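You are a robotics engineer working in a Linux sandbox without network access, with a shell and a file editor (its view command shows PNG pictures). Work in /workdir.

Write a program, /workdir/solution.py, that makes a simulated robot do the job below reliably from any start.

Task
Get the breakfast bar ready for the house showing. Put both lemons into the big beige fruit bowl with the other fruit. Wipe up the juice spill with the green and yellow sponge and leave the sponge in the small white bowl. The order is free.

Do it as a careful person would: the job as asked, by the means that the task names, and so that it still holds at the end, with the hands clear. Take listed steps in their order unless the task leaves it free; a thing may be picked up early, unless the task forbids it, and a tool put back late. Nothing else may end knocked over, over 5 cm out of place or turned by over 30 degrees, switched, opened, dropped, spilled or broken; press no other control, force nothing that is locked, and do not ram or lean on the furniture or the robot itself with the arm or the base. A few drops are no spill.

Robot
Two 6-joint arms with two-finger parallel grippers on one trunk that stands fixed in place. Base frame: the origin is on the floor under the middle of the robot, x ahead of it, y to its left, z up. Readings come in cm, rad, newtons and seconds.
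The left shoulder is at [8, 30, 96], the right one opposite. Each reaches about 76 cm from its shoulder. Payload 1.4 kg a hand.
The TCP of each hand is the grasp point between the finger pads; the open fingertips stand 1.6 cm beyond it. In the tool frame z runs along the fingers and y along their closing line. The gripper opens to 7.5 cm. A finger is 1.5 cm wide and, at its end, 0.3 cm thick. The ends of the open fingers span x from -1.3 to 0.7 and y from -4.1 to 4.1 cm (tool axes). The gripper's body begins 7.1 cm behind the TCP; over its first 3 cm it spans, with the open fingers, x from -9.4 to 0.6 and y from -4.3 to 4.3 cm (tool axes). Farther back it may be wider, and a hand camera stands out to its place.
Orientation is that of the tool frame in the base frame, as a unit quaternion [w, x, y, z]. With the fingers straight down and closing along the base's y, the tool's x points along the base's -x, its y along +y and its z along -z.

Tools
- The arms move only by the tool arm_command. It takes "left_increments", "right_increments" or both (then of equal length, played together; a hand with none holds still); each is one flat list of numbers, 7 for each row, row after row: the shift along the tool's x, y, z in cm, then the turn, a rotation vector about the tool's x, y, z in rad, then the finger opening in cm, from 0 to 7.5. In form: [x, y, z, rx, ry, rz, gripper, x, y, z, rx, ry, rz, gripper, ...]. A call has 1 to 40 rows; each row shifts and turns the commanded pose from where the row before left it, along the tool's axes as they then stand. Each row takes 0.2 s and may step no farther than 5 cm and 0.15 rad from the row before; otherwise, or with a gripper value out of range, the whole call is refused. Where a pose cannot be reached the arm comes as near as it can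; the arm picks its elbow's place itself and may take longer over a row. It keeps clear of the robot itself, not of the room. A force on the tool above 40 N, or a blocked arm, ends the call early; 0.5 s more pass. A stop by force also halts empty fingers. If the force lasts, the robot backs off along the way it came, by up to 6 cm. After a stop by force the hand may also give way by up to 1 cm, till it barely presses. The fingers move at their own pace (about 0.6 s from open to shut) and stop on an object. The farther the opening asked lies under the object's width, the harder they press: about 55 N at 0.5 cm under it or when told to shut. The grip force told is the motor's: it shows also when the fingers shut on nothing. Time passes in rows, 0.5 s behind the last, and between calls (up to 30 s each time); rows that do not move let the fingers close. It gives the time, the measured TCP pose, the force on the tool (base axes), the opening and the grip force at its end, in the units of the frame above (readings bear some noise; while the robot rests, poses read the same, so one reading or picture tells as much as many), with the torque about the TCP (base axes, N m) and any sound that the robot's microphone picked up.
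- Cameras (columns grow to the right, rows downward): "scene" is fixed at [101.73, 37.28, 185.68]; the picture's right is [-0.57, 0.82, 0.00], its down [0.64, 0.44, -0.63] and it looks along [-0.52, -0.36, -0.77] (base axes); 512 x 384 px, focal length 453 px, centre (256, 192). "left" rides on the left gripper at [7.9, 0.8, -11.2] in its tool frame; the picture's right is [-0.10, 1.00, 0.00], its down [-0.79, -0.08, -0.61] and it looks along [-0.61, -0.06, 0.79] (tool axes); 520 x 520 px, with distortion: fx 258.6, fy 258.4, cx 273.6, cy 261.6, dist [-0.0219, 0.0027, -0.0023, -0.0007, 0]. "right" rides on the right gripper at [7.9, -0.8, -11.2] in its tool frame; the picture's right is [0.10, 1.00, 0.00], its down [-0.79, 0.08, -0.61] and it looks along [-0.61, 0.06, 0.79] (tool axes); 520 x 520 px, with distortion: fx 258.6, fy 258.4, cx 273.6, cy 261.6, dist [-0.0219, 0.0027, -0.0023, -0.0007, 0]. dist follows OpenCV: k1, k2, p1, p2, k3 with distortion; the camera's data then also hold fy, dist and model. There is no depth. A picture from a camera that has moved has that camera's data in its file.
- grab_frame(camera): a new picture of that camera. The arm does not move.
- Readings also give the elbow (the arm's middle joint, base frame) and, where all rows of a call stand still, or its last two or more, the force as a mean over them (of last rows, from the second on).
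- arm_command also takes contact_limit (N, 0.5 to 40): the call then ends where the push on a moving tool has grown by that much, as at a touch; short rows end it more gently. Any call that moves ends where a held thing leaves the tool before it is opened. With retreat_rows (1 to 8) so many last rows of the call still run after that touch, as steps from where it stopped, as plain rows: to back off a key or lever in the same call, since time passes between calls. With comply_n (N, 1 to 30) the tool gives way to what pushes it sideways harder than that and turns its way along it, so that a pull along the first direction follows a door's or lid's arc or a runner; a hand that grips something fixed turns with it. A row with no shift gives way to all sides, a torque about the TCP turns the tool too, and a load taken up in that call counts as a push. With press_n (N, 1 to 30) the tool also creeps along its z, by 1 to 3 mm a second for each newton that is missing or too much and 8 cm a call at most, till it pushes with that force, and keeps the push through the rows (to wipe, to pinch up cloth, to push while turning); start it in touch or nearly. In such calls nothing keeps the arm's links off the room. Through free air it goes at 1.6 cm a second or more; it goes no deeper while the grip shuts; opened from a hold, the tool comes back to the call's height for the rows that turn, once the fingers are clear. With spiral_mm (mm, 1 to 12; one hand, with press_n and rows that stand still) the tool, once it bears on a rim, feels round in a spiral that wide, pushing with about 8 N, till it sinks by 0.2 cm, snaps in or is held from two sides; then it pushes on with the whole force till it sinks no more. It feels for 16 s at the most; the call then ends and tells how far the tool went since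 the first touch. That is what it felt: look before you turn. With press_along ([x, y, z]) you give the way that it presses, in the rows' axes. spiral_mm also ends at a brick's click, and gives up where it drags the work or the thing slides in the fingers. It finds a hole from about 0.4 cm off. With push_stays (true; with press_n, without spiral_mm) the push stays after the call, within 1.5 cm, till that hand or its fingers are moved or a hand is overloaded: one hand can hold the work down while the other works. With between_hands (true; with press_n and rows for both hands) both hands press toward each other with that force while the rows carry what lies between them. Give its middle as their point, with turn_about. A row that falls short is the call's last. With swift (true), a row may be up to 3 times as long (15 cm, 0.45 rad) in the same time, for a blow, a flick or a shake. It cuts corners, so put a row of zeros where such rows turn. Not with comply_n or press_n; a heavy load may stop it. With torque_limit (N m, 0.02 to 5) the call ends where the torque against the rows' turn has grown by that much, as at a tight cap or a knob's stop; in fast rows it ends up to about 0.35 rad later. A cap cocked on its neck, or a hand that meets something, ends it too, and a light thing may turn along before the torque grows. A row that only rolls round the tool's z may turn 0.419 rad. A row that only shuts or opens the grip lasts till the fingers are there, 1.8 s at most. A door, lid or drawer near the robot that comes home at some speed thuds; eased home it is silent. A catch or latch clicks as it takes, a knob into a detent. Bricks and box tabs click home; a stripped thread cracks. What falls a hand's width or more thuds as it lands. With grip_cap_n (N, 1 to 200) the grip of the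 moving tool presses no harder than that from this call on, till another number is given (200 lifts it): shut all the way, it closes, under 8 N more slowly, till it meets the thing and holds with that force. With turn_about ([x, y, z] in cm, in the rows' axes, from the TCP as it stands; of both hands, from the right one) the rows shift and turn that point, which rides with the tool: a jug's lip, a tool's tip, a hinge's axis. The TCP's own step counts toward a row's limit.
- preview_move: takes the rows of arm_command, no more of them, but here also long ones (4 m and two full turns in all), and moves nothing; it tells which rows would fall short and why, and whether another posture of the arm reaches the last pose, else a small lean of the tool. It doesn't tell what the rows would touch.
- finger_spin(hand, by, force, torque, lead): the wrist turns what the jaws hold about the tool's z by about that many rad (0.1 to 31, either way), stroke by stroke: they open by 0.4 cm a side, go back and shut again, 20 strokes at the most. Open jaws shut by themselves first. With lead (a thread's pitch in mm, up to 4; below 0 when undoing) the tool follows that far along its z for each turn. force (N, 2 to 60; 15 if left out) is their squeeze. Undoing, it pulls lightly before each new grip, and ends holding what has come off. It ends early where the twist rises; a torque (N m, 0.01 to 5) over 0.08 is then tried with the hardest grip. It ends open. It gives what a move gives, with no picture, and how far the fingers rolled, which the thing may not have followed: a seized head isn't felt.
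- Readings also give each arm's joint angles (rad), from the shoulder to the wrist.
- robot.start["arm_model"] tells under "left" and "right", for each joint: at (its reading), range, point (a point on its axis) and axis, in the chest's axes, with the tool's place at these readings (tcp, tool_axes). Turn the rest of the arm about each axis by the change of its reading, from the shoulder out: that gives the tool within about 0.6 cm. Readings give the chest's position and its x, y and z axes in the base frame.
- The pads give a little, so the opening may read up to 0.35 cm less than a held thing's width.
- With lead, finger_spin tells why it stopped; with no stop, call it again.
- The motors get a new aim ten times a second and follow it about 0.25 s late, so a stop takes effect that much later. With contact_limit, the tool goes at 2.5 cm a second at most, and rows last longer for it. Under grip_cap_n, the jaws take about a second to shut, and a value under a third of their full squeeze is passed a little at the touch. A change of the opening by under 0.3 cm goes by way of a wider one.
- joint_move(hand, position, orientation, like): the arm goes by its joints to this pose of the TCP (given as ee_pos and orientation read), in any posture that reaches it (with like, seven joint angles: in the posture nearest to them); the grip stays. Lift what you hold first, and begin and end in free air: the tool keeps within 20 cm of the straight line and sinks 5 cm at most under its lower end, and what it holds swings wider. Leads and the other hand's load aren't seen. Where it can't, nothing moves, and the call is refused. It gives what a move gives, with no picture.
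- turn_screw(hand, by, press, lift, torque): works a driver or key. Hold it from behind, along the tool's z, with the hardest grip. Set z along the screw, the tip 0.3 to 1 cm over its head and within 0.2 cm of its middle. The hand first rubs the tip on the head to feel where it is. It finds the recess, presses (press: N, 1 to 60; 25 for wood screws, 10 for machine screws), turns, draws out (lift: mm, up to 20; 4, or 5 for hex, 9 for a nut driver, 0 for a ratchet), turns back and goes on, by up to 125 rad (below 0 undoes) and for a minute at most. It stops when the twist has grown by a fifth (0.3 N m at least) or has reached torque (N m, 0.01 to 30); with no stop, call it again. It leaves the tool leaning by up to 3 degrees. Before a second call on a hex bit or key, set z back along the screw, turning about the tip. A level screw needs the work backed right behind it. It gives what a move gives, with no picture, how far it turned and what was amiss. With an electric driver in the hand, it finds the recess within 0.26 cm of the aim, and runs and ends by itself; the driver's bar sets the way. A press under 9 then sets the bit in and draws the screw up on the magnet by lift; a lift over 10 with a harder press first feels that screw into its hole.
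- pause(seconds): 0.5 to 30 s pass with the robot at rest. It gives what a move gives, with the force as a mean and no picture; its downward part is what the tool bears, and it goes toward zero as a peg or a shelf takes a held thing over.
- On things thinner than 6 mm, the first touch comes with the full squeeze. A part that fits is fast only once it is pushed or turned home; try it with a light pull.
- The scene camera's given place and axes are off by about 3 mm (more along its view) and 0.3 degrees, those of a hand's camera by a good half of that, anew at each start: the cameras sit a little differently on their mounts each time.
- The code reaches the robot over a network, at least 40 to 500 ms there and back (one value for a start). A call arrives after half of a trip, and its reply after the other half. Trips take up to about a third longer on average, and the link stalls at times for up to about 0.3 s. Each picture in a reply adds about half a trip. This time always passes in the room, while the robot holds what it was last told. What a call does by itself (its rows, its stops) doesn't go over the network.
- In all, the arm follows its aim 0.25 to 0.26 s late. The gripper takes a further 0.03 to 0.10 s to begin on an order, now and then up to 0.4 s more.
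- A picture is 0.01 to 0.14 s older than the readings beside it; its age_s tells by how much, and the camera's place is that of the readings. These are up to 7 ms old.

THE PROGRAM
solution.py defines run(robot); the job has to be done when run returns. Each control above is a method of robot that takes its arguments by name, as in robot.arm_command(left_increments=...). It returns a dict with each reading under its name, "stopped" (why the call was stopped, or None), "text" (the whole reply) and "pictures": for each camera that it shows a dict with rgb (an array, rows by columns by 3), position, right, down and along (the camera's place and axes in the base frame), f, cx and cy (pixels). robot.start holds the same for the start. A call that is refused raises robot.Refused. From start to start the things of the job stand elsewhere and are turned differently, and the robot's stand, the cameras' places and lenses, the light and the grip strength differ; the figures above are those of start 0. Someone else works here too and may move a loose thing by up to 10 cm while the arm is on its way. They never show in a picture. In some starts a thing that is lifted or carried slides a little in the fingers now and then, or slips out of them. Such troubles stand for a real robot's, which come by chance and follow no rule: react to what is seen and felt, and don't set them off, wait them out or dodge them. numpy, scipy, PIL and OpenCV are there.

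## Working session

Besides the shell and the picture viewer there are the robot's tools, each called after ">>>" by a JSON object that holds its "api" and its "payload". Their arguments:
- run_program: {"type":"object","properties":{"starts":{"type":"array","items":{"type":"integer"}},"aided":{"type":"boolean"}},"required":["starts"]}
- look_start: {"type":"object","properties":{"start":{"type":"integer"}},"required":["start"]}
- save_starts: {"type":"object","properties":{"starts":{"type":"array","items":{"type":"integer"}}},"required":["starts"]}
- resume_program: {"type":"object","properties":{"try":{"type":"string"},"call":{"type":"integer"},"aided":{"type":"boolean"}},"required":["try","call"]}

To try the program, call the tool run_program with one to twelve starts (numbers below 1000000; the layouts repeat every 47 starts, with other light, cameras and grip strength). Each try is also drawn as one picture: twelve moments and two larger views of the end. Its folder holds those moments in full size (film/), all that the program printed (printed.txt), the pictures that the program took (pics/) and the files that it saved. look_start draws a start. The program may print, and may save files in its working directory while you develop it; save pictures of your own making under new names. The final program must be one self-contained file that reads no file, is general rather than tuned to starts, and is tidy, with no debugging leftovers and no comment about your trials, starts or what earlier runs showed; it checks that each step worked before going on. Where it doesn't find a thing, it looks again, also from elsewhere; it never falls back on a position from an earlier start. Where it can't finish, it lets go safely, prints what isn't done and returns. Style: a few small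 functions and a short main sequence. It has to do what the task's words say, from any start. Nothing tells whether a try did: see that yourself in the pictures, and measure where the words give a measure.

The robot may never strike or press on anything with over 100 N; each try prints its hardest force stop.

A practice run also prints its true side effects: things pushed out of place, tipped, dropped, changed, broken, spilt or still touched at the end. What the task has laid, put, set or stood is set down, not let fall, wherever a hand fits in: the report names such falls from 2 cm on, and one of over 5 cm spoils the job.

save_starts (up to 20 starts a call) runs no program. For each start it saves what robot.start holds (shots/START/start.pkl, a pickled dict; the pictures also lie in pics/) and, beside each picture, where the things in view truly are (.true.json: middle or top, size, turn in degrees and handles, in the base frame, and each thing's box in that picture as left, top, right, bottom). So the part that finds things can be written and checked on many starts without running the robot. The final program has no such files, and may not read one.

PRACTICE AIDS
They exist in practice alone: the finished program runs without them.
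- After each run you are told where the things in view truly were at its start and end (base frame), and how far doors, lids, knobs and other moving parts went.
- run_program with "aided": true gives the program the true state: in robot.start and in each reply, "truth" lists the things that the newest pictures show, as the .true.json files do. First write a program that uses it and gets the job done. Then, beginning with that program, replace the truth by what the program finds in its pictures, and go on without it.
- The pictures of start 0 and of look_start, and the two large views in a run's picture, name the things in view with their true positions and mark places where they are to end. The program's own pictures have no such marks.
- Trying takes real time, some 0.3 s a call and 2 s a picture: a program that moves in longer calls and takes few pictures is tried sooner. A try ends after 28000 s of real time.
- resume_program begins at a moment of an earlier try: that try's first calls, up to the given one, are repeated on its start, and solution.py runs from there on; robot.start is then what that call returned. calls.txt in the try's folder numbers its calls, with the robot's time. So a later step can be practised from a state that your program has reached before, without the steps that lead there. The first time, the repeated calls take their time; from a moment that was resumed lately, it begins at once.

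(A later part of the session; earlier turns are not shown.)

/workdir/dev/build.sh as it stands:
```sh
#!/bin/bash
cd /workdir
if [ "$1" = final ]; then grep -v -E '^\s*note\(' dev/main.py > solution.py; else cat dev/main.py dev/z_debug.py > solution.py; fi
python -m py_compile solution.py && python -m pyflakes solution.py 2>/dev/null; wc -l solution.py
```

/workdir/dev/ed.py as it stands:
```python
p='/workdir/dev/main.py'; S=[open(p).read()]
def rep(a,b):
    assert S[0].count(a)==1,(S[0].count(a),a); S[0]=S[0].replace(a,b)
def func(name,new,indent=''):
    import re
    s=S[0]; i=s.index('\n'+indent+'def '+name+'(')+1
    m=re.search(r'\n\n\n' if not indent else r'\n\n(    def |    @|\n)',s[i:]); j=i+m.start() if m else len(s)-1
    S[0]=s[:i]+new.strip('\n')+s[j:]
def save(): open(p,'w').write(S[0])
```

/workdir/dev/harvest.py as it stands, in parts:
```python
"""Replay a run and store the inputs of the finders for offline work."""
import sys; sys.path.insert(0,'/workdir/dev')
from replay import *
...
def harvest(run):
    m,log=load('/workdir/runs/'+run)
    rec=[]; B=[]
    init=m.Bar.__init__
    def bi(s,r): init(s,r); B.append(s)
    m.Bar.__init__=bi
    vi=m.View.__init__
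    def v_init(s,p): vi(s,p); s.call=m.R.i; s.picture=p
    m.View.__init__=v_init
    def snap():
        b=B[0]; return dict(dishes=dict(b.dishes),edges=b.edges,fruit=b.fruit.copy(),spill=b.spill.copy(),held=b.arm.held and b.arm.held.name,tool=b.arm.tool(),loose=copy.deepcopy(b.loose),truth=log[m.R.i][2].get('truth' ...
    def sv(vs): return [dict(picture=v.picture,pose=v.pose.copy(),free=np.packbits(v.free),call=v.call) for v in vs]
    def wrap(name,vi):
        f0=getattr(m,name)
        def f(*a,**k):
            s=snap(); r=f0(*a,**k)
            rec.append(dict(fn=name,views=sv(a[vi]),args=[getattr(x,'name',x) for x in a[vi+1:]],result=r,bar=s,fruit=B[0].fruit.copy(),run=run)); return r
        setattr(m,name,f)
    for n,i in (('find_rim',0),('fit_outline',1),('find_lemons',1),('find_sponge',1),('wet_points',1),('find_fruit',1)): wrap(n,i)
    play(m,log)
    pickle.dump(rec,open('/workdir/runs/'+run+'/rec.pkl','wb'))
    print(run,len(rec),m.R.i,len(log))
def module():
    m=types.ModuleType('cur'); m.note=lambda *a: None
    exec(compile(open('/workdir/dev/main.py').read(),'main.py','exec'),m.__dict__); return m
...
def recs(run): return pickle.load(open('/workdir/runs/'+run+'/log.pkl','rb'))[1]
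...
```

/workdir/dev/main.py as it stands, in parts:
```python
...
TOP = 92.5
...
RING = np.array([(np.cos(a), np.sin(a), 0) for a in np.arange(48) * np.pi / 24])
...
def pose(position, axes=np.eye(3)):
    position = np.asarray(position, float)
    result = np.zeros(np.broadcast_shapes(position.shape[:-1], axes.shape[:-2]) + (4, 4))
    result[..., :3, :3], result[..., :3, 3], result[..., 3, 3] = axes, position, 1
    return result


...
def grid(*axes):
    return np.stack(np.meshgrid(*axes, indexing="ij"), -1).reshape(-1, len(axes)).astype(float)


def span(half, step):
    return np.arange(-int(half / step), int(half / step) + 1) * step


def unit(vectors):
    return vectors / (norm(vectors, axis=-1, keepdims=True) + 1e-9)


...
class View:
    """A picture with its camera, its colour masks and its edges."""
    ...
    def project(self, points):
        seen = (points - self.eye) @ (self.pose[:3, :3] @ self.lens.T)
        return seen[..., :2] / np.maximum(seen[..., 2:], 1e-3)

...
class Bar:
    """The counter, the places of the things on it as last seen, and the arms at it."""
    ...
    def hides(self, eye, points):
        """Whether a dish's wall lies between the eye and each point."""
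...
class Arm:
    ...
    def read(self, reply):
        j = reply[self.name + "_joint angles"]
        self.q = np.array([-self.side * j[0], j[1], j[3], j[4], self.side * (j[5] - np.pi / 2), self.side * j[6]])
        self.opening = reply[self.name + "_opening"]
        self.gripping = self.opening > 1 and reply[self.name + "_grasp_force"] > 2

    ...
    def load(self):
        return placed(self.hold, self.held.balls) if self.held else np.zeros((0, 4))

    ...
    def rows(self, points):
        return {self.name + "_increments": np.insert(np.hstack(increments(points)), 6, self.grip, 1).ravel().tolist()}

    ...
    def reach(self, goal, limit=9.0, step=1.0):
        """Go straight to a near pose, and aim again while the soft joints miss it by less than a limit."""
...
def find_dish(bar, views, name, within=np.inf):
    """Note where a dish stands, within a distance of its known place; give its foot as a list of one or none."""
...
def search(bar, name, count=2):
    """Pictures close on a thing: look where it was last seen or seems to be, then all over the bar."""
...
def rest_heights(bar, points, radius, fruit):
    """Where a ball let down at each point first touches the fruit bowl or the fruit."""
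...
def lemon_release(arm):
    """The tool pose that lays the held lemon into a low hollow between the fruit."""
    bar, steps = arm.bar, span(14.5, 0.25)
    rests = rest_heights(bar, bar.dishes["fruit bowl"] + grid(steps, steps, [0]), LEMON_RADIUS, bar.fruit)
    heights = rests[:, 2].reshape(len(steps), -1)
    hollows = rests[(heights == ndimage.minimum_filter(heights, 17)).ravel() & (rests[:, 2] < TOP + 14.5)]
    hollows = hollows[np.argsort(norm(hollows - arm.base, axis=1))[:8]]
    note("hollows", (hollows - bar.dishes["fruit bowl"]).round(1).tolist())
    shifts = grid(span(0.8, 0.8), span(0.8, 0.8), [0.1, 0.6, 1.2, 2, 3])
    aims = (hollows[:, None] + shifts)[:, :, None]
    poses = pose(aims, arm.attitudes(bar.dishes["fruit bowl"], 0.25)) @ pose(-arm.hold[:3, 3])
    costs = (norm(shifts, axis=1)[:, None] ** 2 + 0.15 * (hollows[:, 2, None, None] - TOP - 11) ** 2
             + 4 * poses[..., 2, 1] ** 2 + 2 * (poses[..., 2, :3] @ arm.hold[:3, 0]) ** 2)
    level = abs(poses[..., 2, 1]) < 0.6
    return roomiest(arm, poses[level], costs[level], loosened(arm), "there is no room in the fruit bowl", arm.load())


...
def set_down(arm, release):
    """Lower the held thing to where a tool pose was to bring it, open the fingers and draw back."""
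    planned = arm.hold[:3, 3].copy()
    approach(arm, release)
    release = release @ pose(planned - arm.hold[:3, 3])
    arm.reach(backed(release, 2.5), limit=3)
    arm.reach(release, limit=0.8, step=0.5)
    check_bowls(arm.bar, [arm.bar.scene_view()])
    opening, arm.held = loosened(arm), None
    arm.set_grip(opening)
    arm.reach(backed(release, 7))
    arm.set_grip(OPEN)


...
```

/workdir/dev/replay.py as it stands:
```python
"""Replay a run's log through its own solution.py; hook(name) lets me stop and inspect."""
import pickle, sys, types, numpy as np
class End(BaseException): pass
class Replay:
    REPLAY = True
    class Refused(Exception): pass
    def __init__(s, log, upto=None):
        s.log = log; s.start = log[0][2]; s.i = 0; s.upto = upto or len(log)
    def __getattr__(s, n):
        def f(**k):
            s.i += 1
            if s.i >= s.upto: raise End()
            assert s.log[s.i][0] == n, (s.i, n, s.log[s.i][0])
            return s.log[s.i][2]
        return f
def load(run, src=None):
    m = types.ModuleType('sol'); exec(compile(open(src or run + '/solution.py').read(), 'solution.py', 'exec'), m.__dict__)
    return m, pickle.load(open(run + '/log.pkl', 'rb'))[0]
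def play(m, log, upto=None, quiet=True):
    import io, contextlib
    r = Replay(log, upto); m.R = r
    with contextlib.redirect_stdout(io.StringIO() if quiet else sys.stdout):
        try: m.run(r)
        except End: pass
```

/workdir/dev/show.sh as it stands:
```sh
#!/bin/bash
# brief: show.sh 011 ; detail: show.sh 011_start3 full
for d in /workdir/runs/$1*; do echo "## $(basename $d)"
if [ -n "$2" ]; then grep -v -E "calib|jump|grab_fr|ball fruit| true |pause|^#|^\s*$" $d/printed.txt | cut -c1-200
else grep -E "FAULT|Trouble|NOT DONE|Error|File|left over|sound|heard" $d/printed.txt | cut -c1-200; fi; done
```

```bash
cd /workdir; cat > dev/hollow.py <<'E'
import re,glob,sys,numpy as np
def vec(s): return np.array([float(x) for x in re.findall(r'-?\d+\.?\d*',s)])
for d in sorted(sum([glob.glob(f'/workdir/runs/{a}_*') for a in sys.argv[1:]],[])):
    L=open(d+'/printed.txt').read().split('===== wipe_up')[0].split('\n')
    foot=None; out=[]; lem=[]
    for i,l in enumerate(L):
        if 'dish fruit bowl' in l: foot=vec(l)[:3]; 
        if '===== put_away_lemons' in l: lem=[]
        if 'ball lemon' in l: lem.append(vec(l)[:3])
        if 'hollows' in l and 'plan' in L[i+1]:
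            v=vec(L[i+1]); j=i+2; last=None
            while j<len(L) and not re.search(r'^#.* n=1 .* g=0\.',L[j]):
                if ' true ' in L[j]: last=vec(L[j].split('true')[1])
                j+=1
            out.append(f'{v[0]:.1f}/{v[1]:.1f} {(v[2:5]-foot).round(1)} lagz {last[5]:+.1f}')
    if out: print(d.split('/')[-1],round(foot[0]),' | '.join(out),'->',*[(p-foot).round(1) for p in lem[:2]])
E
python dev/hollow.py 024 025 026 032
```

```text
024_start192 67 2.0/4.6 [-10.    7.8  12.9] lagz +0.0 | 4.2/5.6 [-12.5  -1.4  12.6] lagz +0.0 -> [-12.4  -0.8  10.8] [-10.8   8.4  12.1]
024_start20 68 2.0/4.6 [-12.4  -3.1  12.5] lagz +0.1 | 2.3/3.9 [-11.2   6.9  12.9] lagz +0.8 -> [-12.6  -1.6  10.9] [-11.4   6.8  12.5]
024_start21 66 2.7/3.8 [-10.4   6.7  12.5] lagz -0.1 | 4.2/5.3 [-5.6 11.9 14.5] lagz -0.1 -> [-10.6   6.4  12.2] [-5.4 12.  14. ]
024_start22 57 1.9/2.4 [-10.1   7.8  12.7] lagz -0.2 | 2.2/3.9 [-12.3  -0.2  11.6] lagz +0.3 -> [-10.    8.   11.5] [-11.6  -0.8  10.7]
024_start23 68 2.5/4.4 [-10.3   6.3  12.6] lagz +0.2 | 5.1/7.6 [-12.9  -1.9  12.4] lagz -0.1 -> [-11.8  -1.6  10.8] [-10.6   7.2  12.7]
024_start24 67 1.1/4.4 [-10.5   7.6  12.2] lagz +0.9 | 3.8/5.2 [-6.2 12.3 14.8] lagz -0.0 -> [-6.2 12.2 14.5] [-11.    7.   11.9]
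024_start25 68 2.7/3.3 [-10.4   7.1  13.2] lagz -0.1 | 4.9/7.9 [-11.9  -1.2  11.8] lagz +0.9 -> [-11.    7.2  12. ] [-12.2  -1.6  11. ]
024_start26 58 2.4/2.5 [-10.3   7.9  12.8] lagz +0.1 | 2.1/4.2 [-12.3  -0.3  12.2] lagz +0.7 -> [-10.6   6.4  11.7] [-12.6  -2.4  10.9]
024_start27 67 2.2/4.1 [-10.6   7.1  12.4] lagz +0.8 | 1.6/4.1 [-12.2  -1.5  11.6] lagz -0.1 -> [-10.4   7.6  11.7] [-12.4  -1.2  10.9]
024_start28 57 2.4/3.2 [-10.    7.5  12. ] lagz +0.1 | 2.4/4.1 [-13.4  -1.2  11.1] lagz +0.9 -> [-9.8  7.2 11.7] [-12.2  -1.6  10.8]
024_start29 57 2.2/2.8 [-10.4   7.4  12.8] lagz +0.0 | 2.5/4.4 [-12.9  -1.6  11.6] lagz +0.5 -> [-10.4   7.8  12.2] [-12.   -1.4  11.3]
024_start30 67 1.9/4.6 [-12.3  -2.   12.4] lagz +0.3 | 4.1/5.2 [-10.2   8.3  13. ] lagz +0.9 -> [-10.4   7.6  12.7] [-12.   -1.2  11.3]
025_start114 67 4.5/5.4 [-10.3   6.8  12.8] lagz -0.3 | 4.1/6.6 [-6.4 11.4 14.6] lagz +0.4 -> [-6.8 11.6 14.3] [-10.8   6.8  11.9]
025_start118 68 2.7/5.0 [-10.1   7.2  13.1] lagz +0.2 | 4.2/4.9 [-12.1  -0.5  12.7] lagz +0.0 -> [-10.4   8.4  12. ] [-12.4   0.   11.2]
025_start121 67 2.1/3.2 [-10.2   7.9  12.9] lagz -0.3 | 4.2/6.2 [-12.   -1.4  11.5] lagz +0.2 -> [-10.    7.4  12.5] [-12.   -1.4  11.3]
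025_start168 67 2.1/3.0 [-10.1   7.9  12.7] lagz +0.1 | 4.2/5.3 [-12.1  -1.6  11.6] lagz -0.3 -> [-10.6   7.6  12.2] [-12.2  -1.2  11.3]
025_start25 68 2.8/3.2 [-10.1   7.3  13.2] lagz -0.1 | 4.2/6.6 [-12.1  -0.6  11.9] lagz +0.8 -> [-10.8   7.   12. ] [-12.4  -1.4  10.6]
025_start27 67 2.2/3.3 [-10.7   7.   12.7] lagz +0.1 | 1.6/4.3 [-12.   -1.3  11.8] lagz -0.0 -> [-10.2   7.4  11.7] [-11.8  -1.   10.8]
025_start67 69 2.0/3.8 [-13.8  -0.6  12.5] lagz +1.0 | 9.3/11.5 [-11.1   5.7  12.3] lagz +0.4 -> [-12.4  -1.6  10.9] [-10.4   6.8  13. ]
025_start68 67 2.2/3.1 [-10.3   7.1  12.7] lagz +1.1 | 3.6/4.7 [-5.8 11.9 15. ] lagz -0.2 -> [-9.4  6.8 11.7] [-3.8 12.8 14. ]
025_start71 67 1.0/3.5 [-10.6   7.7  12.3] lagz +0.1 | 3.8/5.6 [-6.6 12.9 14.8] lagz +0.0 -> [-6.4 12.4 14.7] [-10.8   7.6  11.7]
025_start72 66 5.2/5.4 [-10.4   6.6  13.1] lagz -0.1 | 4.2/5.5 [-12.   -1.6  12.5] lagz +0.2 -> [-10.    7.   11.7] [-11.2  -1.4  11.2]
025_start73 57 2.4/2.5 [-10.8   7.2  12.5] lagz -0.1 | 2.2/4.1 [-11.4   0.1  11.7] lagz +0.3 -> [-10.4   8.   11.6] [-12.   -0.4  10.7]
025_start74 66 1.6/2.4 [-10.1   7.4  12.3] lagz -0.2 | 3.6/6.0 [-2.2 -9.6 11.3] lagz +0.0 -> [-9.8  7.8 12.2] [ -2.6 -11.4  11. ]
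026_start114 67 4.4/5.5 [-10.4   6.6  12.8] lagz -0.1 | 4.2/7.0 [-12.   -1.8  12. ] lagz +0.3 -> [-9.8  7.4 12.1] [-11.4  -1.4  10.8]
026_start161 66 2.7/4.0 [-10.    6.8  12.9] lagz +0.8 | 3.6/5.9 [-5.5 12.3 14.8] lagz -0.7 -> [-10.2   6.2  12.3] [-4.2 12.2 14. ]
026_start20 68 1.9/4.4 [-12.2  -2.5  12.4] lagz +0.2 | 4.8/5.7 [-11.1   6.2  12.6] lagz -0.0 -> [-11.2   6.6  12.5] [-12.   -2.6   9.5]
026_start202 67 2.7/4.6 [-10.3   7.5  13. ] lagz +0.9 | 4.4/4.8 [-6.3 11.3 15.2] lagz -0.2 -> [-6.2 12.4 14.1] [-10.2   8.   11.7]
026_start61 67 2.7/5.4 [-10.3   7.7  12.8] lagz +1.0 | 4.3/5.9 [-6.4 11.3 14.9] lagz +0.1 -> [-10.2   7.4  11.8] [-5.  13.  13.8]
026_start67 69 2.0/5.0 [-14.4  -1.3  12.7] lagz +0.1 | 10.2/12.1 [-10.9   6.5  12. ] lagz +0.0 -> [-12.8  -1.6  10.9] [-10.8   6.8  12. ]
026_start72 67 2.6/4.1 [-10.3   6.5  12.6] lagz +1.2 | 4.4/6.4 [-5.9 11.4 15. ] lagz +0.8 -> [-6.8 11.4 14. ] [-10.4   6.6  12.2]
026_start74 66 1.6/2.6 [-10.    8.   12.2] lagz +0.1 | 3.2/4.5 [-5.  13.1 14.7] lagz +0.0 -> [-9.6  7.6 12.2] [-4.4 13.2 14.5]
032_start1505 68 1.0/3.7 [-8.9  6.  11.4] lagz +1.0 | 3.8/4.8 [-5.5 11.3 15.2] lagz -0.2 -> [-11.4   7.   11.7] [-6.2 12.6 14. ]
032_start161 67 2.7/3.9 [-10.1   6.9  12.9] lagz +0.8 | 4.2/6.0 [-12.4  -1.7  12.8] lagz -0.3 -> [-10.    6.6  11.6] [-11.6  -1.8  10.7]
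032_start175667 57 2.3/2.7 [-10.2   7.3  12.2] lagz +0.0 | 2.0/4.4 [-12.3  -2.1  11.2] lagz +0.1 -> [-10.    7.6  12. ] [-12.   -1.6  10.8]
032_start18593 57 1.2/1.6 [-10.3   7.6  12.4] lagz +0.0 | 1.5/4.0 [-12.2  -1.2  11.8] lagz +0.1 -> [-10.4   7.6  11.7] [-12.   -1.2  10.8]
032_start431136 57 2.4/2.5 [-10.    7.6  12.6] lagz -0.1 | 2.5/3.2 [-13.1  -1.1  11.7] lagz -0.2 -> [-10.6   7.   12.4] [-12.2  -1.8  10.9]
032_start521238 57 2.0/2.4 [-10.4   7.6  12.7] lagz -0.3 | 1.6/3.7 [-12.1  -1.3  11.6] lagz +0.2 -> [-10.    7.6  11.5] [-11.6  -1.2  11.2]
032_start59244 66 2.0/4.6 [-12.2  -1.5  12.4] lagz -0.0 | 0.5/3.4 [-9.8  7.2 11.9] lagz +0.9 -> [-9.8  7.8 12.2] [-11.4  -1.   10.3]
032_start654388 67 2.4/4.1 [-9.3  7.5 12.6] lagz +0.8 | 4.5/5.7 [-5.3 12.9 14.4] lagz +0.0 -> [-10.4   8.2  12.6] [-3.2 13.4 14.3]
032_start788634 67 2.4/4.1 [-10.3   7.7  12.4] lagz +0.3 | 1.6/4.3 [-12.   -1.3  11.3] lagz -0.1 -> [-10.2   7.6  11.5] [-12.2  -1.2  11.3]
032_start789533 65 2.2/2.9 [-9.7  8.  12.7] lagz -0.1 | 4.3/6.3 [-11.7  -0.8  11.4] lagz +1.0 -> [-10.2   8.2  12. ] [-11.8  -1.   10.7]
032_start794583 65 2.6/4.0 [-10.6   5.9  12.7] lagz -0.1 | 3.5/6.0 [-6.1 11.9 14.7] lagz -0.4 -> [-10.    7.2  12.4] [-4.8 12.4 14.1]
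032_start868245 67 2.6/4.3 [-10.5   6.8  12.7] lagz +0.1 | 3.8/5.5 [-6.2 12.1 15. ] lagz +0.0 -> [-10.4   7.2  12.2] [-5.6 12.8 14.4]
```

```bash
cd /workdir/dev; cat > /tmp/hd.py <<'E'
import sys,glob,os; sys.path.insert(0,'/workdir/dev')
from harvest import *
m=module()
for d in sorted(glob.glob('/workdir/runs/032_*')+glob.glob('/workdir/runs/026_*')):
    run=os.path.basename(d); rs=[r for r in recs(run) if r['fn']=='find_fruit'][:2]
    for r in rs:
        b=m.Bar.__new__(m.Bar); b.__dict__.update(r['bar']); foot=b.dishes['fruit bowl']; steps=m.span(14.5,0.25)
        rests=m.rest_heights(b,foot+m.grid(steps,steps,[0]),m.LEMON_RADIUS,r['fruit']); h=rests[:,2].reshape(len(steps),-1)
        k=(h==m.ndimage.minimum_filter(h,17)).ravel()&(rests[:,2]<m.TOP+14.5)&(rests[:,0]<foot[0]-2)
        dr=[(h-m.ndimage.minimum_filter(h,n)).ravel()[k] for n in (25,33)]
        print(run,len(r['fruit']),*[f'{(p-foot).round(1)} {a:.1f}/{c:.1f}' for p,a,c in zip(rests[k],*dr)])
E
python /tmp/hd.py
```

```text
026_start114 8 [-11.5  -2.   10.5] 0.0/0.0 [-10.2   6.8  11.1] 0.0/0.0 [ -3.2 -11.8  11. ] 0.0/0.0
026_start114 9 [-11.8  -1.8  10.7] 0.0/0.0 [ -3.2 -11.8  11. ] 0.0/0.0
026_start161 8 [-12.   -0.8  10.8] 0.0/0.0 [-10.    7.8  12.1] 0.0/0.0 [ -3.8 -11.   10.3] 0.0/0.0
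026_start161 9 [-12.2  -1.2  11.1] 0.0/0.0 [-6.2 12.2 14.1] 0.0/0.3 [ -4.  -11.5  11. ] 0.0/0.0
026_start20 7 [-12.2  -2.5  11.4] 0.0/0.0 [-10.5   6.5  11.2] 0.0/0.0 [ -3.8 -12.   11.5] 0.0/0.0
026_start20 8 [-10.5   6.5  11.2] 0.0/0.0 [ -3.5 -11.5  10.8] 0.0/0.0
026_start202 8 [-12.2  -1.2  11.1] 0.0/0.0 [-10.2   7.8  12.1] 0.0/0.0 [ -3.8 -11.2  10.6] 0.0/0.0
026_start202 9 [-11.8  -1.5  10.7] 0.0/0.0 [-7.  12.  14.3] 0.0/0.2 [ -3.5 -11.5  10.7] 0.0/0.0
026_start61 8 [-12.2  -1.2  11.1] 0.0/0.0 [-10.2   7.8  12.1] 0.0/0.0 [ -3.5 -11.2  10.4] 0.0/0.0
026_start61 9 [-12.2  -1.2  11.1] 0.0/0.0 [-7.  12.  14.3] 0.0/0.2 [ -3.8 -11.2  10.6] 0.0/0.0
026_start67 8 [-12.8  -1.2  12. ] 0.0/0.0 [-10.2   7.2  11.9] 0.0/0.0 [ -4.2 -11.5  11.1] 0.0/0.0
026_start67 8 [-9.8  5.   9.3] 0.0/0.0 [ -3.5 -12.   11.4] 0.0/0.0
026_start72 8 [-12.  -1.  11.] 0.0/0.0 [-10.2   7.2  11.7] 0.0/0.0 [ -3.8 -11.   10.3] 0.0/0.0
026_start72 9 [-11.8  -1.5  10.5] 0.0/0.0 [-7.  12.  14.3] 0.0/0.2 [ -3.2 -11.5  10.7] 0.0/0.0
026_start74 8 [-11.8  -1.8  10.7] 0.0/0.0 [-9.8  7.5 11.3] 0.0/0.0 [ -3.2 -11.5  10.8] 0.0/0.0
026_start74 9 [-11.2  -1.    9.7] 0.0/0.0 [-5.8 12.3 13.7] 0.0/0.0 [ -3.2 -11.5  10.8] 0.0/0.0
032_start1505 8 [-11.8  -1.5  10.7] 0.0/0.0 [-10.    6.8  10.9] 0.0/0.0 [ -3.2 -11.5  10.7] 0.0/0.0
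032_start1505 9 [-12.   -1.2  10.8] 0.0/0.0 [-7.  12.  14.3] 0.0/0.2 [ -3.5 -11.2  10.4] 0.0/0.0
032_start161 8 [-12.   -1.   10.7] 0.0/0.0 [-10.    7.8  12.1] 0.0/0.0 [ -3.8 -11.2  10.6] 0.0/0.0
032_start161 9 [-12.2  -1.2  11.1] 0.0/0.0 [-7.  12.  14.3] 0.0/0.2 [ -4.  -11.5  11. ] 0.0/0.0
032_start175667 8 [-12.   -1.2  10.8] 0.0/0.0 [-10.    7.8  11.7] 0.0/0.0 [ -3.8 -11.2  10.7] 0.0/0.0
032_start175667 8 [-12.   -1.5  10.8] 0.0/0.0 [-9.8  7.5 11.3] 0.0/0.0 [ -3.2 -11.2  10.4] 0.0/0.0
032_start18593 8 [-12.   -1.2  10.8] 0.0/0.0 [-10.2   7.5  11.8] 0.0/0.0 [ -4.  -11.5  11. ] 0.0/0.0
032_start18593 9 [-12.   -1.2  10.8] 0.0/0.0 [-7.  12.  14.3] 0.0/0.2 [ -3.5 -11.2  10.4] 0.0/0.0
032_start431136 8 [-12.   -2.2  11.1] 0.0/0.0 [-10.2   7.2  11.5] 0.0/0.0 [ -3.5 -11.8  11.1] 0.0/0.0
032_start431136 9 [-12.   -1.5  10.8] 0.0/0.0 [-7.  12.  14.2] 0.1/0.2 [ -3.8 -11.5  11. ] 0.0/0.0
032_start521238 8 [-12.   -1.2  10.8] 0.0/0.0 [-10.2   7.5  11.8] 0.0/0.0 [ -3.8 -11.5  10.8] 0.0/0.0
032_start521238 9 [-11.8  -1.5  10.6] 0.0/0.0 [-6.8 12.  14.1] 0.0/0.1 [ -3.5 -11.2  10.6] 0.0/0.0
032_start59244 8 [-12.2  -1.2  11.4] 0.0/0.0 [-10.2   7.5  11.8] 0.0/0.0 [ -4.  -11.2  10.9] 0.0/0.0
032_start59244 9 [-10.    7.5  11.4] 0.0/0.0 [ -3.5 -11.5  10.8] 0.0/0.0
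032_start654388 7 [-11.8  -1.8  10.6] 0.0/0.0 [-9.2  8.2 11.3] 0.0/0.0 [ -3.2 -11.8  11. ] 0.0/0.0
032_start654388 9 [-11.5  -1.2  10.1] 0.0/0.0 [-6.2 12.  13.8] 0.0/0.0 [-6.  12.2 13.8] 0.0/0.1 [ -3.8 -11.5  10.8] 0.0/0.0
032_start788634 8 [-11.8  -1.8  10.7] 0.0/0.0 [-10.    7.5  11.4] 0.0/0.0 [ -3.2 -11.5  10.8] 0.0/0.0
032_start788634 9 [-11.8  -1.2  10.6] 0.0/0.0 [ -3.2 -11.5  10.7] 0.0/0.0
032_start789533 8 [-11.8  -0.5  10.4] 0.0/0.0 [-9.5  8.2 11.8] 0.0/0.0 [ -3.5 -10.8   9.7] 0.0/0.0
032_start789533 9 [-11.5  -0.8  10. ] 0.0/0.0 [ -3.2 -11.    9.9] 0.0/0.0
032_start794583 8 [-12.2  -0.8  11.2] 0.0/0.0 [-10.5   7.   11.8] 0.0/0.0 [ -4.5 -11.   10.6] 0.0/0.0
032_start794583 9 [-12.   -1.2  11.1] 0.0/0.0 [-7.2 11.8 14. ] 0.1/0.3 [ -4.  -11.2  10.7] 0.0/0.0
032_start868245 8 [-12.   -1.2  10.8] 0.0/0.0 [-10.    7.8  11.7] 0.0/0.0 [ -3.5 -11.2  10.4] 0.0/0.0
032_start868245 9 [-11.8  -1.5  10.6] 0.0/0.0 [-7.  12.  14.3] 0.0/0.2 [ -3.5 -11.2  10.6] 0.0/0.0
```

```bash
cd /workdir/dev; cp main.py old/main_032.py; cat > /tmp/e.py <<'E'
from ed import *
rep("[0.1, 0.6, 1.2, 2, 3])","[0.1, 0.6, 1.1, 1.6, 2.2, 3])")
rep("0.15 * (hollows[:, 2, None, None] - TOP - 11) ** 2","0.3 * (hollows[:, 2, None, None] - TOP - 11) ** 2")
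rep("arm.reach(release, limit=0.8, step=0.5)","arm.reach(release, limit=1.3, step=0.5)")
save()
E
PYTHONPATH=. python /tmp/e.py; ./build.sh; cd ..; dev/show.sh 032_start175667 full | grep -B14 -A3 "Trouble"; cat dev/wview.py
```

```text
1227 solution.py
    dish fruit bowl [56.8 10.6 92.5] 0.83 3
    look [54.59 41.29 95.76] side [-0.67  0.15  0.72] -0.72
    look [54.59 41.29 95.76] side [-0.48 -0.49  0.73] -0.73
    look [54.59 41.29 95.76] side [-0.53  0.71  0.47] -0.47
    ball lemon [45.5 43.  96.1] 0.53
    ball lemon [54.  41.  96.1] 0.45
    fit lemon [45.29 43.18 96.16] [ 0.92 -0.01 -0.4 ] 339 [0.05 0.08 0.13] [-0.21  0.18  0.06 -0.    0.41 -0.01]
    fit lemon [54.54 41.24 95.79] [ 0.8   0.58 -0.13] 285 [0.06 0.1  0.17] [ 0.54  0.24 -0.31  0.    0.14  0.63]
    dish plate [51.  40.6 92.5] 1.14 4
    plan 0.22 0.5 [45.11 43.21 95.92] y [0.02 0.99 0.11] z [ 0.79  0.06 -0.61] gap 0.69
    dish fruit bowl [56.8 10.6 92.5] 0.93 2
    dish small bowl [ 53.2 -40.   92.5] 1.17 2
    fit lemon [45.35 43.11 96.32] [ 0.92 -0.01 -0.4 ] 115 [0.03 0.05 0.1 ] [-0.01 -0.07  0.17  0.    0.   -0.  ]
    fit lemon [45.36 43.39 96.24] [ 0.92 -0.01 -0.4 ] 146 [0.15 0.36 0.92] [ 0.02  0.28 -0.07 -0.   -0.   -0.01]
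Trouble: the lemon is no longer where it was
    ===== put_away_lemons
    look [ 56.8   10.6  101.92] side [-0.49  0.08  0.86] -0.68
    look [ 56.8   10.6  101.92] side [-0.56  0.61  0.56] -0.56
import sys; sys.path.insert(0,'/workdir/dev')
from harvest import *
import cv2
from scipy import ndimage
m=module(); rows=[]
def top(v,c,img,R=11,px=220):
    g=m.grid(np.linspace(R,-R,px),np.linspace(R,-R,px),[0]).reshape(px,px,3)+c
    return cv2.remap(img,v.project(g).astype(np.float32),None,cv2.INTER_LINEAR),g
for run in sys.argv[1:]:
    rs=[r for r in recs(run) if r['fn']=='wet_points']
    c=[r for r in rs if r["bar"]["held"]][0]["bar"]["spill"].mean(0); ims=[]
    for r in rs[-2:]:
        b,vs=revive(m,r)
        for v in vs:
            im,g=top(v,c,v.rgb); M=v.at(v.masks['spill'],g)>0; S=v.sees(b,g)
            im[M&~ndimage.binary_erosion(M)]=(255,0,255); im[~S]=im[~S]*0.6; ims.append(im)
    rows.append(np.hstack((ims+[0*ims[0]]*6)[:6]))
cv2.imwrite('/tmp/m.png',np.vstack(rows)[...,::-1])
```

```bash
cd /workdir; ls runs/032_start161/pics | tail -8; cat $(ls runs/032_start161/pics/*right.json | tail -1); cat $(ls runs/032_start161/pics/*scene.json | tail -1); ls runs/032_start161/pics | wc -l; tail -5 runs/032_start161/calls.txt | cut -c1-200
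```

```text
269_scene.json
269_scene.png
278_right.json
278_right.png
281_right.json
281_right.png
282_scene.json
282_scene.png
{"position": [38.17, -47.79, 126.01], "right": [-0.7561, 0.231, -0.6123], "down": [-0.2251, 0.7868, 0.5747], "along": [0.6145, 0.5724, -0.5429], "f": 258.6, "cx": 273.6, "cy": 261.6, "fy": 258.4, "dist": [-0.0219, 0.0027, -0.0023, -0.0007, 0], "model": "radial", "age_s": 0.045}{"position": [18.31, -68.66, 171.5], "right": [0.8696, -0.4938, 0.0], "down": [-0.3305, -0.5821, -0.7429], "along": [0.3668, 0.646, -0.6694], "f": 370.0, "cx": 256.0, "cy": 192.0, "age_s": 0.085}164
250 666.6 s arm_command
251 668.1 s pause
252 668.6 s grab_frame
253 671.3 s grab_frame
254 678.4 s arm_command
```

>>> {"api": "run_program", "payload": {"starts": [662136,22656,797499,462907,622145,282289,53542,378596,403367,129640,986173,188772]}}

```text
start 662136: the program ran to its end; ended at 457 s after 210 calls; force stops 0; side effects: none; picture: runs/033_start662136/film.png
truly, at the start (base frame, cm): lemon middle [55.2, 33.7, 96.2], turned 63.0 degrees; fruit bowl middle [67.0, 1.0, 100.5], turned 90.0 degrees; lemon middle [64.5, 31.8, 95.8], turned 140.0 degrees; sponge middle [48.1, -26.6, 94.1]; cereal bowl middle [54.6, -41.9, 95.9], turned -106.0 degrees; side plate middle [61.0, 31.0, 93.5], turned 90.0 degrees; orange middle [59.2, -5.5, 101.8], turned 22.0 degrees; orange middle [62.8, 10.1, 101.6], turned -53.0 degrees; apple middle [59.3, 3.7, 100.0], turned -152.0 degrees; orange middle [65.9, 5.4, 97.7], turned 90.0 degrees; orange middle [63.5, -1.5, 97.5], turned 132.0 degrees
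truly, at the end (base frame, cm): lemon middle [56.4, 8.1, 104.6], turned 67.0 degrees; fruit bowl middle [67.0, 1.0, 100.5], turned 90.0 degrees; lemon middle [55.2, -0.3, 103.4], turned 101.0 degrees; sponge middle [54.7, -42.0, 96.5]; cereal bowl middle [54.6, -41.9, 95.9], turned -106.0 degrees; side plate middle [61.0, 31.0, 93.5], turned 90.0 degrees; orange middle [59.2, -5.5, 101.7], turned 21.0 degrees; orange middle [62.9, 10.1, 101.6], turned -52.0 degrees

start 22656: the program ran to its end; ended at 404 s after 205 calls; force stops 0; side effects: none; picture: runs/033_start22656/film.png
truly, at the start (base frame, cm): lemon middle [55.2, 38.7, 96.2], turned 63.0 degrees; fruit bowl middle [67.0, 6.0, 100.5], turned 90.0 degrees; lemon middle [64.5, 36.8, 95.8], turned 140.0 degrees; sponge middle [46.5, -19.4, 94.1]; cereal bowl middle [48.4, -38.2, 95.9], turned 13.0 degrees; side plate middle [61.0, 36.0, 93.5], turned 90.0 degrees; orange middle [59.2, -0.5, 101.8], turned 22.0 degrees
truly, at the end (base frame, cm): lemon middle [56.6, 13.5, 104.1], turned 51.0 degrees; fruit bowl middle [67.0, 6.0, 100.5], turned 90.0 degrees; lemon middle [54.9, 4.5, 103.0], turned 127.0 degrees; sponge middle [48.6, -38.1, 96.5]; cereal bowl middle [48.4, -38.2, 95.9], turned 13.0 degrees; side plate middle [61.0, 36.0, 93.5], turned 90.0 degrees; orange middle [63.1, 15.3, 101.6], turned -50.0 degrees; apple middle [59.5, 8.8, 100.0], turned -154.0 degrees

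start 797499: the program ran to its end; ended at 485 s after 203 calls; force stops 0; side effects: none; picture: runs/033_start797499/film.png
truly, at the start (base frame, cm): lemon middle [60.2, 33.7, 96.2], turned 63.0 degrees; fruit bowl middle [72.0, 1.0, 100.5], turned 90.0 degrees; lemon middle [69.5, 31.8, 95.8], turned 140.0 degrees; sponge middle [53.9, -23.4, 94.1]; cereal bowl middle [61.8, -46.7, 95.9], turned 113.0 degrees; orange middle [64.2, -5.5, 101.8], turned 22.0 degrees; orange middle [68.5, -1.5, 97.5], turned 132.0 degrees; side plate middle [66.0, 31.0, 93.5], turned 90.0 degrees; apple middle [72.9, -6.9, 99.6], turned -100.0 degrees; apple middle [64.3, 3.7, 100.0], turned -152.0 degrees
truly, at the end (base frame, cm): lemon middle [62.1, 8.0, 104.7], turned 83.0 degrees; fruit bowl middle [72.0, 1.0, 100.5], turned 90.0 degrees; lemon middle [60.4, -0.3, 102.7], turned -42.0 degrees; sponge middle [62.1, -46.8, 96.6]; cereal bowl middle [61.8, -46.7, 95.9], turned 113.0 degrees; side plate middle [66.0, 31.0, 93.5], turned 90.0 degrees

start 462907: the program ran to its end; ended at 452 s after 228 calls; force stops 0; side effects: none; picture: runs/033_start462907/film.png
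truly, at the start (base frame, cm): lemon middle [55.2, 38.7, 96.2], turned 63.0 degrees; fruit bowl middle [67.0, 6.0, 100.5], turned 90.0 degrees; lemon middle [64.5, 36.8, 95.8], turned 140.0 degrees; sponge middle [47.7, -19.1, 94.1]; cereal bowl middle [51.6, -38.4, 95.9], turned -15.0 degrees; side plate middle [61.0, 36.0, 93.5], turned 90.0 degrees; orange middle [59.2, -0.5, 101.8], turned 22.0 degrees
truly, at the end (base frame, cm): lemon middle [56.3, 12.8, 104.7], turned 74.0 degrees; fruit bowl middle [67.0, 6.0, 100.5], turned 90.0 degrees; lemon middle [55.1, 4.6, 103.3], turned 104.0 degrees; sponge middle [51.7, -38.5, 96.5]; cereal bowl middle [51.6, -38.4, 95.9], turned -15.0 degrees; side plate middle [61.0, 36.0, 93.5], turned 90.0 degrees; orange middle [62.9, 15.1, 101.6], turned -53.0 degrees; apple middle [59.4, 8.7, 100.0], turned -152.0 degrees

start 622145: the program ran to its end; ended at 399 s after 206 calls; force stops 0; side effects: none; picture: runs/033_start622145/film.png
truly, at the start (base frame, cm): lemon middle [55.2, 43.7, 96.2], turned 63.0 degrees; fruit bowl middle [67.0, 11.0, 100.5], turned 90.0 degrees; lemon middle [64.5, 41.8, 95.8], turned 140.0 degrees; sponge middle [50.2, -23.1, 94.1]; cereal bowl middle [58.9, -42.7, 95.9], turned -134.0 degrees; side plate middle [61.0, 41.0, 93.5], turned 90.0 degrees
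truly, at the end (base frame, cm): lemon middle [56.6, 18.6, 104.3], turned 49.0 degrees; fruit bowl middle [67.0, 11.0, 100.5], turned 90.0 degrees; lemon middle [55.0, 9.5, 102.9], turned 129.0 degrees; sponge middle [59.1, -42.8, 96.5]; cereal bowl middle [58.9, -42.7, 95.9], turned -134.0 degrees; side plate middle [61.0, 41.0, 93.5], turned 90.0 degrees; orange middle [63.0, 20.2, 101.6], turned -51.0 degrees; apple middle [59.4, 13.8, 100.0], turned -152.0 degrees; orange middle [66.0, 15.4, 97.7], turned 90.0 degrees; orange middle [59.3, 4.3, 101.8], turned 24.0 degrees

start 282289: the program ran to its end; ended at 462 s after 226 calls; force stops 0; side effects: none; picture: runs/033_start282289/film.png
truly, at the start (base frame, cm): lemon middle [55.2, 38.7, 96.2], turned 63.0 degrees; fruit bowl middle [67.0, 6.0, 100.5], turned 90.0 degrees; lemon middle [64.5, 36.8, 95.8], turned 140.0 degrees; sponge middle [53.7, -19.4, 94.1]; cereal bowl middle [53.5, -34.0, 95.9], turned 97.0 degrees; side plate middle [61.0, 36.0, 93.5], turned 90.0 degrees; orange middle [59.2, -0.5, 101.8], turned 22.0 degrees
truly, at the end (base frame, cm): lemon middle [56.4, 13.2, 104.4], turned 51.0 degrees; fruit bowl middle [67.0, 6.0, 100.5], turned 90.0 degrees; lemon middle [55.4, 4.7, 103.4], turned 74.0 degrees; sponge middle [53.7, -33.9, 96.5]; cereal bowl middle [53.5, -34.0, 95.9], turned 97.0 degrees; side plate middle [61.0, 36.0, 93.5], turned 90.0 degrees; orange middle [62.9, 15.1, 101.6], turned -52.0 degrees; apple middle [59.4, 8.8, 100.0], turned -153.0 degrees

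start 53542: the program ran to its end; ended at 413 s after 205 calls; force stops 0; side effects: none; picture: runs/033_start53542/film.png
truly, at the start (base frame, cm): lemon middle [50.2, 33.7, 96.2], turned 63.0 degrees; fruit bowl middle [62.0, 1.0, 100.5], turned 90.0 degrees; lemon middle [59.5, 31.8, 95.8], turned 140.0 degrees; sponge middle [48.9, -25.3, 94.1]; cereal bowl middle [47.9, -48.3, 95.9], turned 119.0 degrees; side plate middle [56.0, 31.0, 93.5], turned 90.0 degrees; orange middle [54.2, -5.5, 101.8], turned 22.0 degrees; orange middle [58.5, -1.5, 97.5], turned 132.0 degrees; apple middle [62.9, -6.9, 99.6], turned -100.0 degrees; apple middle [54.3, 3.7, 100.0], turned -152.0 degrees; orange middle [60.9, 5.4, 97.7], turned 90.0 degrees; orange middle [65.8, -0.6, 97.6], turned 167.0 degrees
truly, at the end (base frame, cm): lemon middle [51.5, 8.3, 104.2], turned 48.0 degrees; fruit bowl middle [62.0, 1.0, 100.5], turned 90.0 degrees; lemon middle [50.0, -0.3, 103.1], turned 114.0 degrees; sponge middle [47.7, -48.5, 96.6]; cereal bowl middle [47.9, -48.3, 95.9], turned 119.0 degrees; side plate middle [56.0, 31.0, 93.5], turned 90.0 degrees; orange middle [58.0, 10.2, 101.6], turned -51.0 degrees; orange middle [54.2, -5.6, 101.8], turned 21.0 degrees; apple middle [54.4, 3.8, 100.0], turned -152.0 degrees

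start 378596: the program ran to its end; ended at 403 s after 212 calls; force stops 0; side effects: none; picture: runs/033_start378596/film.png
truly, at the start (base frame, cm): lemon middle [55.2, 28.7, 96.2], turned 63.0 degrees; fruit bowl middle [67.0, -4.0, 100.5], turned 90.0 degrees; lemon middle [64.5, 26.8, 95.8], turned 140.0 degrees; sponge middle [51.4, -32.9, 94.1]; cereal bowl middle [56.0, -54.3, 95.9], turned -5.0 degrees; side plate middle [61.0, 26.0, 93.5], turned 90.0 degrees; orange middle [59.2, -10.5, 101.8], turned 22.0 degrees; orange middle [63.5, -6.5, 97.5], turned 132.0 degrees; apple middle [59.3, -1.3, 100.0], turned -152.0 degrees; orange middle [62.8, 5.1, 101.6], turned -53.0 degrees; apple middle [67.9, -11.9, 99.6], turned -100.0 degrees
truly, at the end (base frame, cm): lemon middle [54.8, -5.6, 103.1], turned 44.0 degrees; fruit bowl middle [67.0, -4.0, 100.5], turned 90.0 degrees; lemon middle [57.3, 3.0, 104.7], turned 75.0 degrees; sponge middle [56.1, -54.6, 96.6]; cereal bowl middle [56.0, -54.3, 95.9], turned -5.0 degrees; side plate middle [61.0, 26.0, 93.5], turned 90.0 degrees; orange middle [59.2, -10.6, 101.7], turned 22.0 degrees

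start 403367: the program ran to its end; ended at 429 s after 202 calls; force stops 0; side effects: none; picture: runs/033_start403367/film.png
truly, at the start (base frame, cm): lemon middle [45.2, 33.7, 96.2], turned 63.0 degrees; fruit bowl middle [57.0, 1.0, 100.5], turned 90.0 degrees; lemon middle [54.5, 31.8, 95.8], turned 140.0 degrees; sponge middle [41.1, -24.3, 94.1]; cereal bowl middle [58.8, -41.8, 95.9], turned 88.0 degrees; side plate middle [51.0, 31.0, 93.5], turned 90.0 degrees; orange middle [52.8, 10.1, 101.6], turned -53.0 degrees
truly, at the end (base frame, cm): lemon middle [46.6, 8.6, 104.2], turned 54.0 degrees; fruit bowl middle [57.0, 1.0, 100.5], turned 90.0 degrees; lemon middle [45.1, -0.2, 103.1], turned 104.0 degrees; sponge middle [59.1, -41.9, 96.6]; cereal bowl middle [58.9, -41.8, 95.9], turned 86.0 degrees; side plate middle [51.0, 31.0, 93.5], turned 90.0 degrees; orange middle [53.1, 10.3, 101.6], turned -50.0 degrees; orange middle [49.2, -5.5, 101.8], turned 21.0 degrees; apple middle [49.5, 3.8, 100.0], turned -153.0 degrees; apple middle [57.9, -6.9, 99.6], turned -100.0 degrees; orange middle [56.0, 5.4, 97.7], turned 89.0 degrees; orange middle [53.5, -1.5, 97.5], turned 132.0 degrees

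start 129640: the program ran to its end; ended at 544 s after 248 calls; force stops 0; side effects: none; picture: runs/033_start129640/film.png
truly, at the start (base frame, cm): lemon middle [55.2, 33.7, 96.2], turned 63.0 degrees; fruit bowl middle [67.0, 1.0, 100.5], turned 90.0 degrees; lemon middle [64.5, 31.8, 95.8], turned 140.0 degrees; sponge middle [53.9, -24.8, 94.1]; cereal bowl middle [51.9, -38.6, 95.9], turned -12.0 degrees; side plate middle [61.0, 31.0, 93.5], turned 90.0 degrees; orange middle [59.2, -5.5, 101.8], turned 22.0 degrees; orange middle [62.8, 10.1, 101.6], turned -53.0 degrees; apple middle [59.3, 3.7, 100.0], turned -152.0 degrees; orange middle [65.9, 5.4, 97.7], turned 90.0 degrees; orange middle [63.5, -1.5, 97.5], turned 132.0 degrees
truly, at the end (base frame, cm): lemon middle [56.6, 8.5, 104.4], turned 52.0 degrees; fruit bowl middle [67.0, 1.0, 100.5], turned 90.0 degrees; lemon middle [55.0, -0.3, 103.2], turned 98.0 degrees; sponge middle [52.0, -38.4, 96.6]; cereal bowl middle [51.9, -38.6, 95.9], turned -12.0 degrees; side plate middle [61.0, 31.0, 93.5], turned 90.0 degrees; orange middle [62.9, 10.1, 101.6], turned -52.0 degrees; orange middle [59.2, -5.6, 101.7], turned 21.0 degrees

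start 986173: the program ran to its end; ended at 445 s after 208 calls; force stops 0; side effects: none; picture: runs/033_start986173/film.png
truly, at the start (base frame, cm): lemon middle [55.2, 28.7, 96.2], turned 63.0 degrees; fruit bowl middle [67.0, -4.0, 100.5], turned 90.0 degrees; lemon middle [64.5, 26.8, 95.8], turned 140.0 degrees; sponge middle [49.0, -29.7, 94.1]; cereal bowl middle [51.9, -48.5, 95.9], turned -135.0 degrees; side plate middle [61.0, 26.0, 93.5], turned 90.0 degrees; orange middle [59.2, -10.5, 101.8], turned 22.0 degrees; orange middle [63.5, -6.5, 97.5], turned 132.0 degrees; apple middle [59.3, -1.3, 100.0], turned -152.0 degrees; orange middle [62.8, 5.1, 101.6], turned -53.0 degrees; apple middle [67.9, -11.9, 99.6], turned -100.0 degrees
truly, at the end (base frame, cm): lemon middle [56.5, 3.2, 104.5], turned 63.0 degrees; fruit bowl middle [67.0, -4.0, 100.5], turned 90.0 degrees; lemon middle [55.3, -5.2, 103.4], turned 88.0 degrees; sponge middle [52.0, -48.6, 96.5]; cereal bowl middle [51.9, -48.5, 95.9], turned -135.0 degrees; side plate middle [61.0, 26.0, 93.5], turned 90.0 degrees; orange middle [59.2, -10.6, 101.7], turned 21.0 degrees

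start 188772: the program ran to its end; ended at 478 s after 229 calls; force stops 0; side effects: none; picture: runs/033_start188772/film.png
truly, at the start (base frame, cm): lemon middle [55.2, 33.7, 96.2], turned 63.0 degrees; fruit bowl middle [67.0, 1.0, 100.5], turned 90.0 degrees; lemon middle [64.5, 31.8, 95.8], turned 140.0 degrees; sponge middle [53.0, -23.0, 94.1]; cereal bowl middle [50.8, -35.9, 95.9], turned 97.0 degrees; side plate middle [61.0, 31.0, 93.5], turned 90.0 degrees; orange middle [59.2, -5.5, 101.8], turned 22.0 degrees; orange middle [62.8, 10.1, 101.6], turned -53.0 degrees; apple middle [59.3, 3.7, 100.0], turned -152.0 degrees; orange middle [65.9, 5.4, 97.7], turned 90.0 degrees; orange middle [63.5, -1.5, 97.5], turned 132.0 degrees
truly, at the end (base frame, cm): lemon middle [56.6, 8.1, 104.6], turned 60.0 degrees; fruit bowl middle [67.0, 1.0, 100.5], turned 90.0 degrees; lemon middle [55.2, -0.2, 103.4], turned 109.0 degrees; sponge middle [51.1, -35.9, 96.6]; cereal bowl middle [50.8, -35.9, 95.9], turned 97.0 degrees; side plate middle [61.0, 31.0, 93.5], turned 90.0 degrees; orange middle [62.9, 10.2, 101.6], turned -52.0 degrees; orange middle [59.2, -5.5, 101.7], turned 22.0 degrees
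```

```bash
cd /workdir; dev/show.sh 033; cat > dev/endview.py <<'E'
"""Top-down crops of the spill's place: first good picture, and the last two good ones."""
import sys,glob,json,os; sys.path.insert(0,'/workdir/dev')
from harvest import *
import cv2
m=module(); rows=[]
def pic(f):
    p=json.load(open(f)); p['rgb']=cv2.imread(f[:-4]+'png')[...,::-1].copy(); return p
class Cam(m.View):
    def __init__(s,p):
        f=p['f']; s.lens=np.array([[f,0,p['cx']],[0,f,p['cy']],[0,0,1]]); s.pose=m.pose(p['position'],np.array([p['right'],p['down'],p['along']]).T)
for d in sorted(sum([glob.glob(f'/workdir/runs/{a}*') for a in sys.argv[1:]],[])):
    fs=sorted(glob.glob(d+'/pics/*.json')); b=m.Bar.__new__(m.Bar); b.dishes={}; b.fruit=np.zeros((0,4))
    m.find_dish(b,[m.View(pic([f for f in fs if 'scene' in f][0]))],'fruit bowl'); c=b.dishes['fruit bowl']+[-1,-26,0]
    ring=c+6*m.RING[::4]; good={'scene':[],'hand':[]}
    for f in fs:
        v=Cam(json.load(open(f))); px=v.project(ring)
        if 'scene' in f: good['scene'].append(f)
        elif not b.hides(v.eye,c+0.7*(ring-c)).any() and (px>5).all() and (px<[515,260]).all() and m.unit(v.eye-c)[2]>0.55: good['hand'].append(f)
    ims=[]
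    for f in (good['hand'][0],good['hand'][-2],good['hand'][-1],good['scene'][-1]):
        p=pic(f)
        if 'scene' in f: p['rgb']=cv2.imread(sorted(glob.glob(d+'/film/*'))[-1])[...,::-1].copy()
        v=m.View(p); n=170; g=m.grid(np.linspace(12,-12,n),np.linspace(12,-12,n),[0]).reshape(n,n,3)+c
        im=cv2.remap(v.rgb,v.project(g).astype(np.float32),None,cv2.INTER_LINEAR)
        cv2.putText(im,(d.split('start')[-1]+' ' if not ims else '')+os.path.basename(f)[:5],(3,12),0,0.42,(0,0,255)); ims.append(im)
    rows.append(np.hstack(ims+[np.zeros((n,12,3),np.uint8)]))
rows+=[0*rows[0]]*(len(rows)%2)
cv2.imwrite('/tmp/m.png',np.vstack([np.hstack(rows[i:i+2]) for i in range(0,len(rows),2)])[...,::-1])
E
python dev/endview.py 033; cp /tmp/m.png /tmp/m33.png; python dev/endview.py 032
```

```text
## 033_start129640
    left over 0 14 14
    left over 0 5 5
    left over 0 0 0
## 033_start188772
    left over 0 71 62
    left over 0 16 0
## 033_start22656
    left over 0 15 0
## 033_start282289
    left over 0 27 26
    left over 0 4 0
## 033_start378596
    left over 0 0 0
## 033_start403367
    left over 0 8 0
## 033_start462907
    left over 0 4 4
    left over 0 0 0
## 033_start53542
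    left over 0 0 0
## 033_start622145
    left over 0 6 0
## 033_start662136
    left over 0 4 0
## 033_start797499
    left over 0 0 0
## 033_start986173
    left over 0 0 0
```

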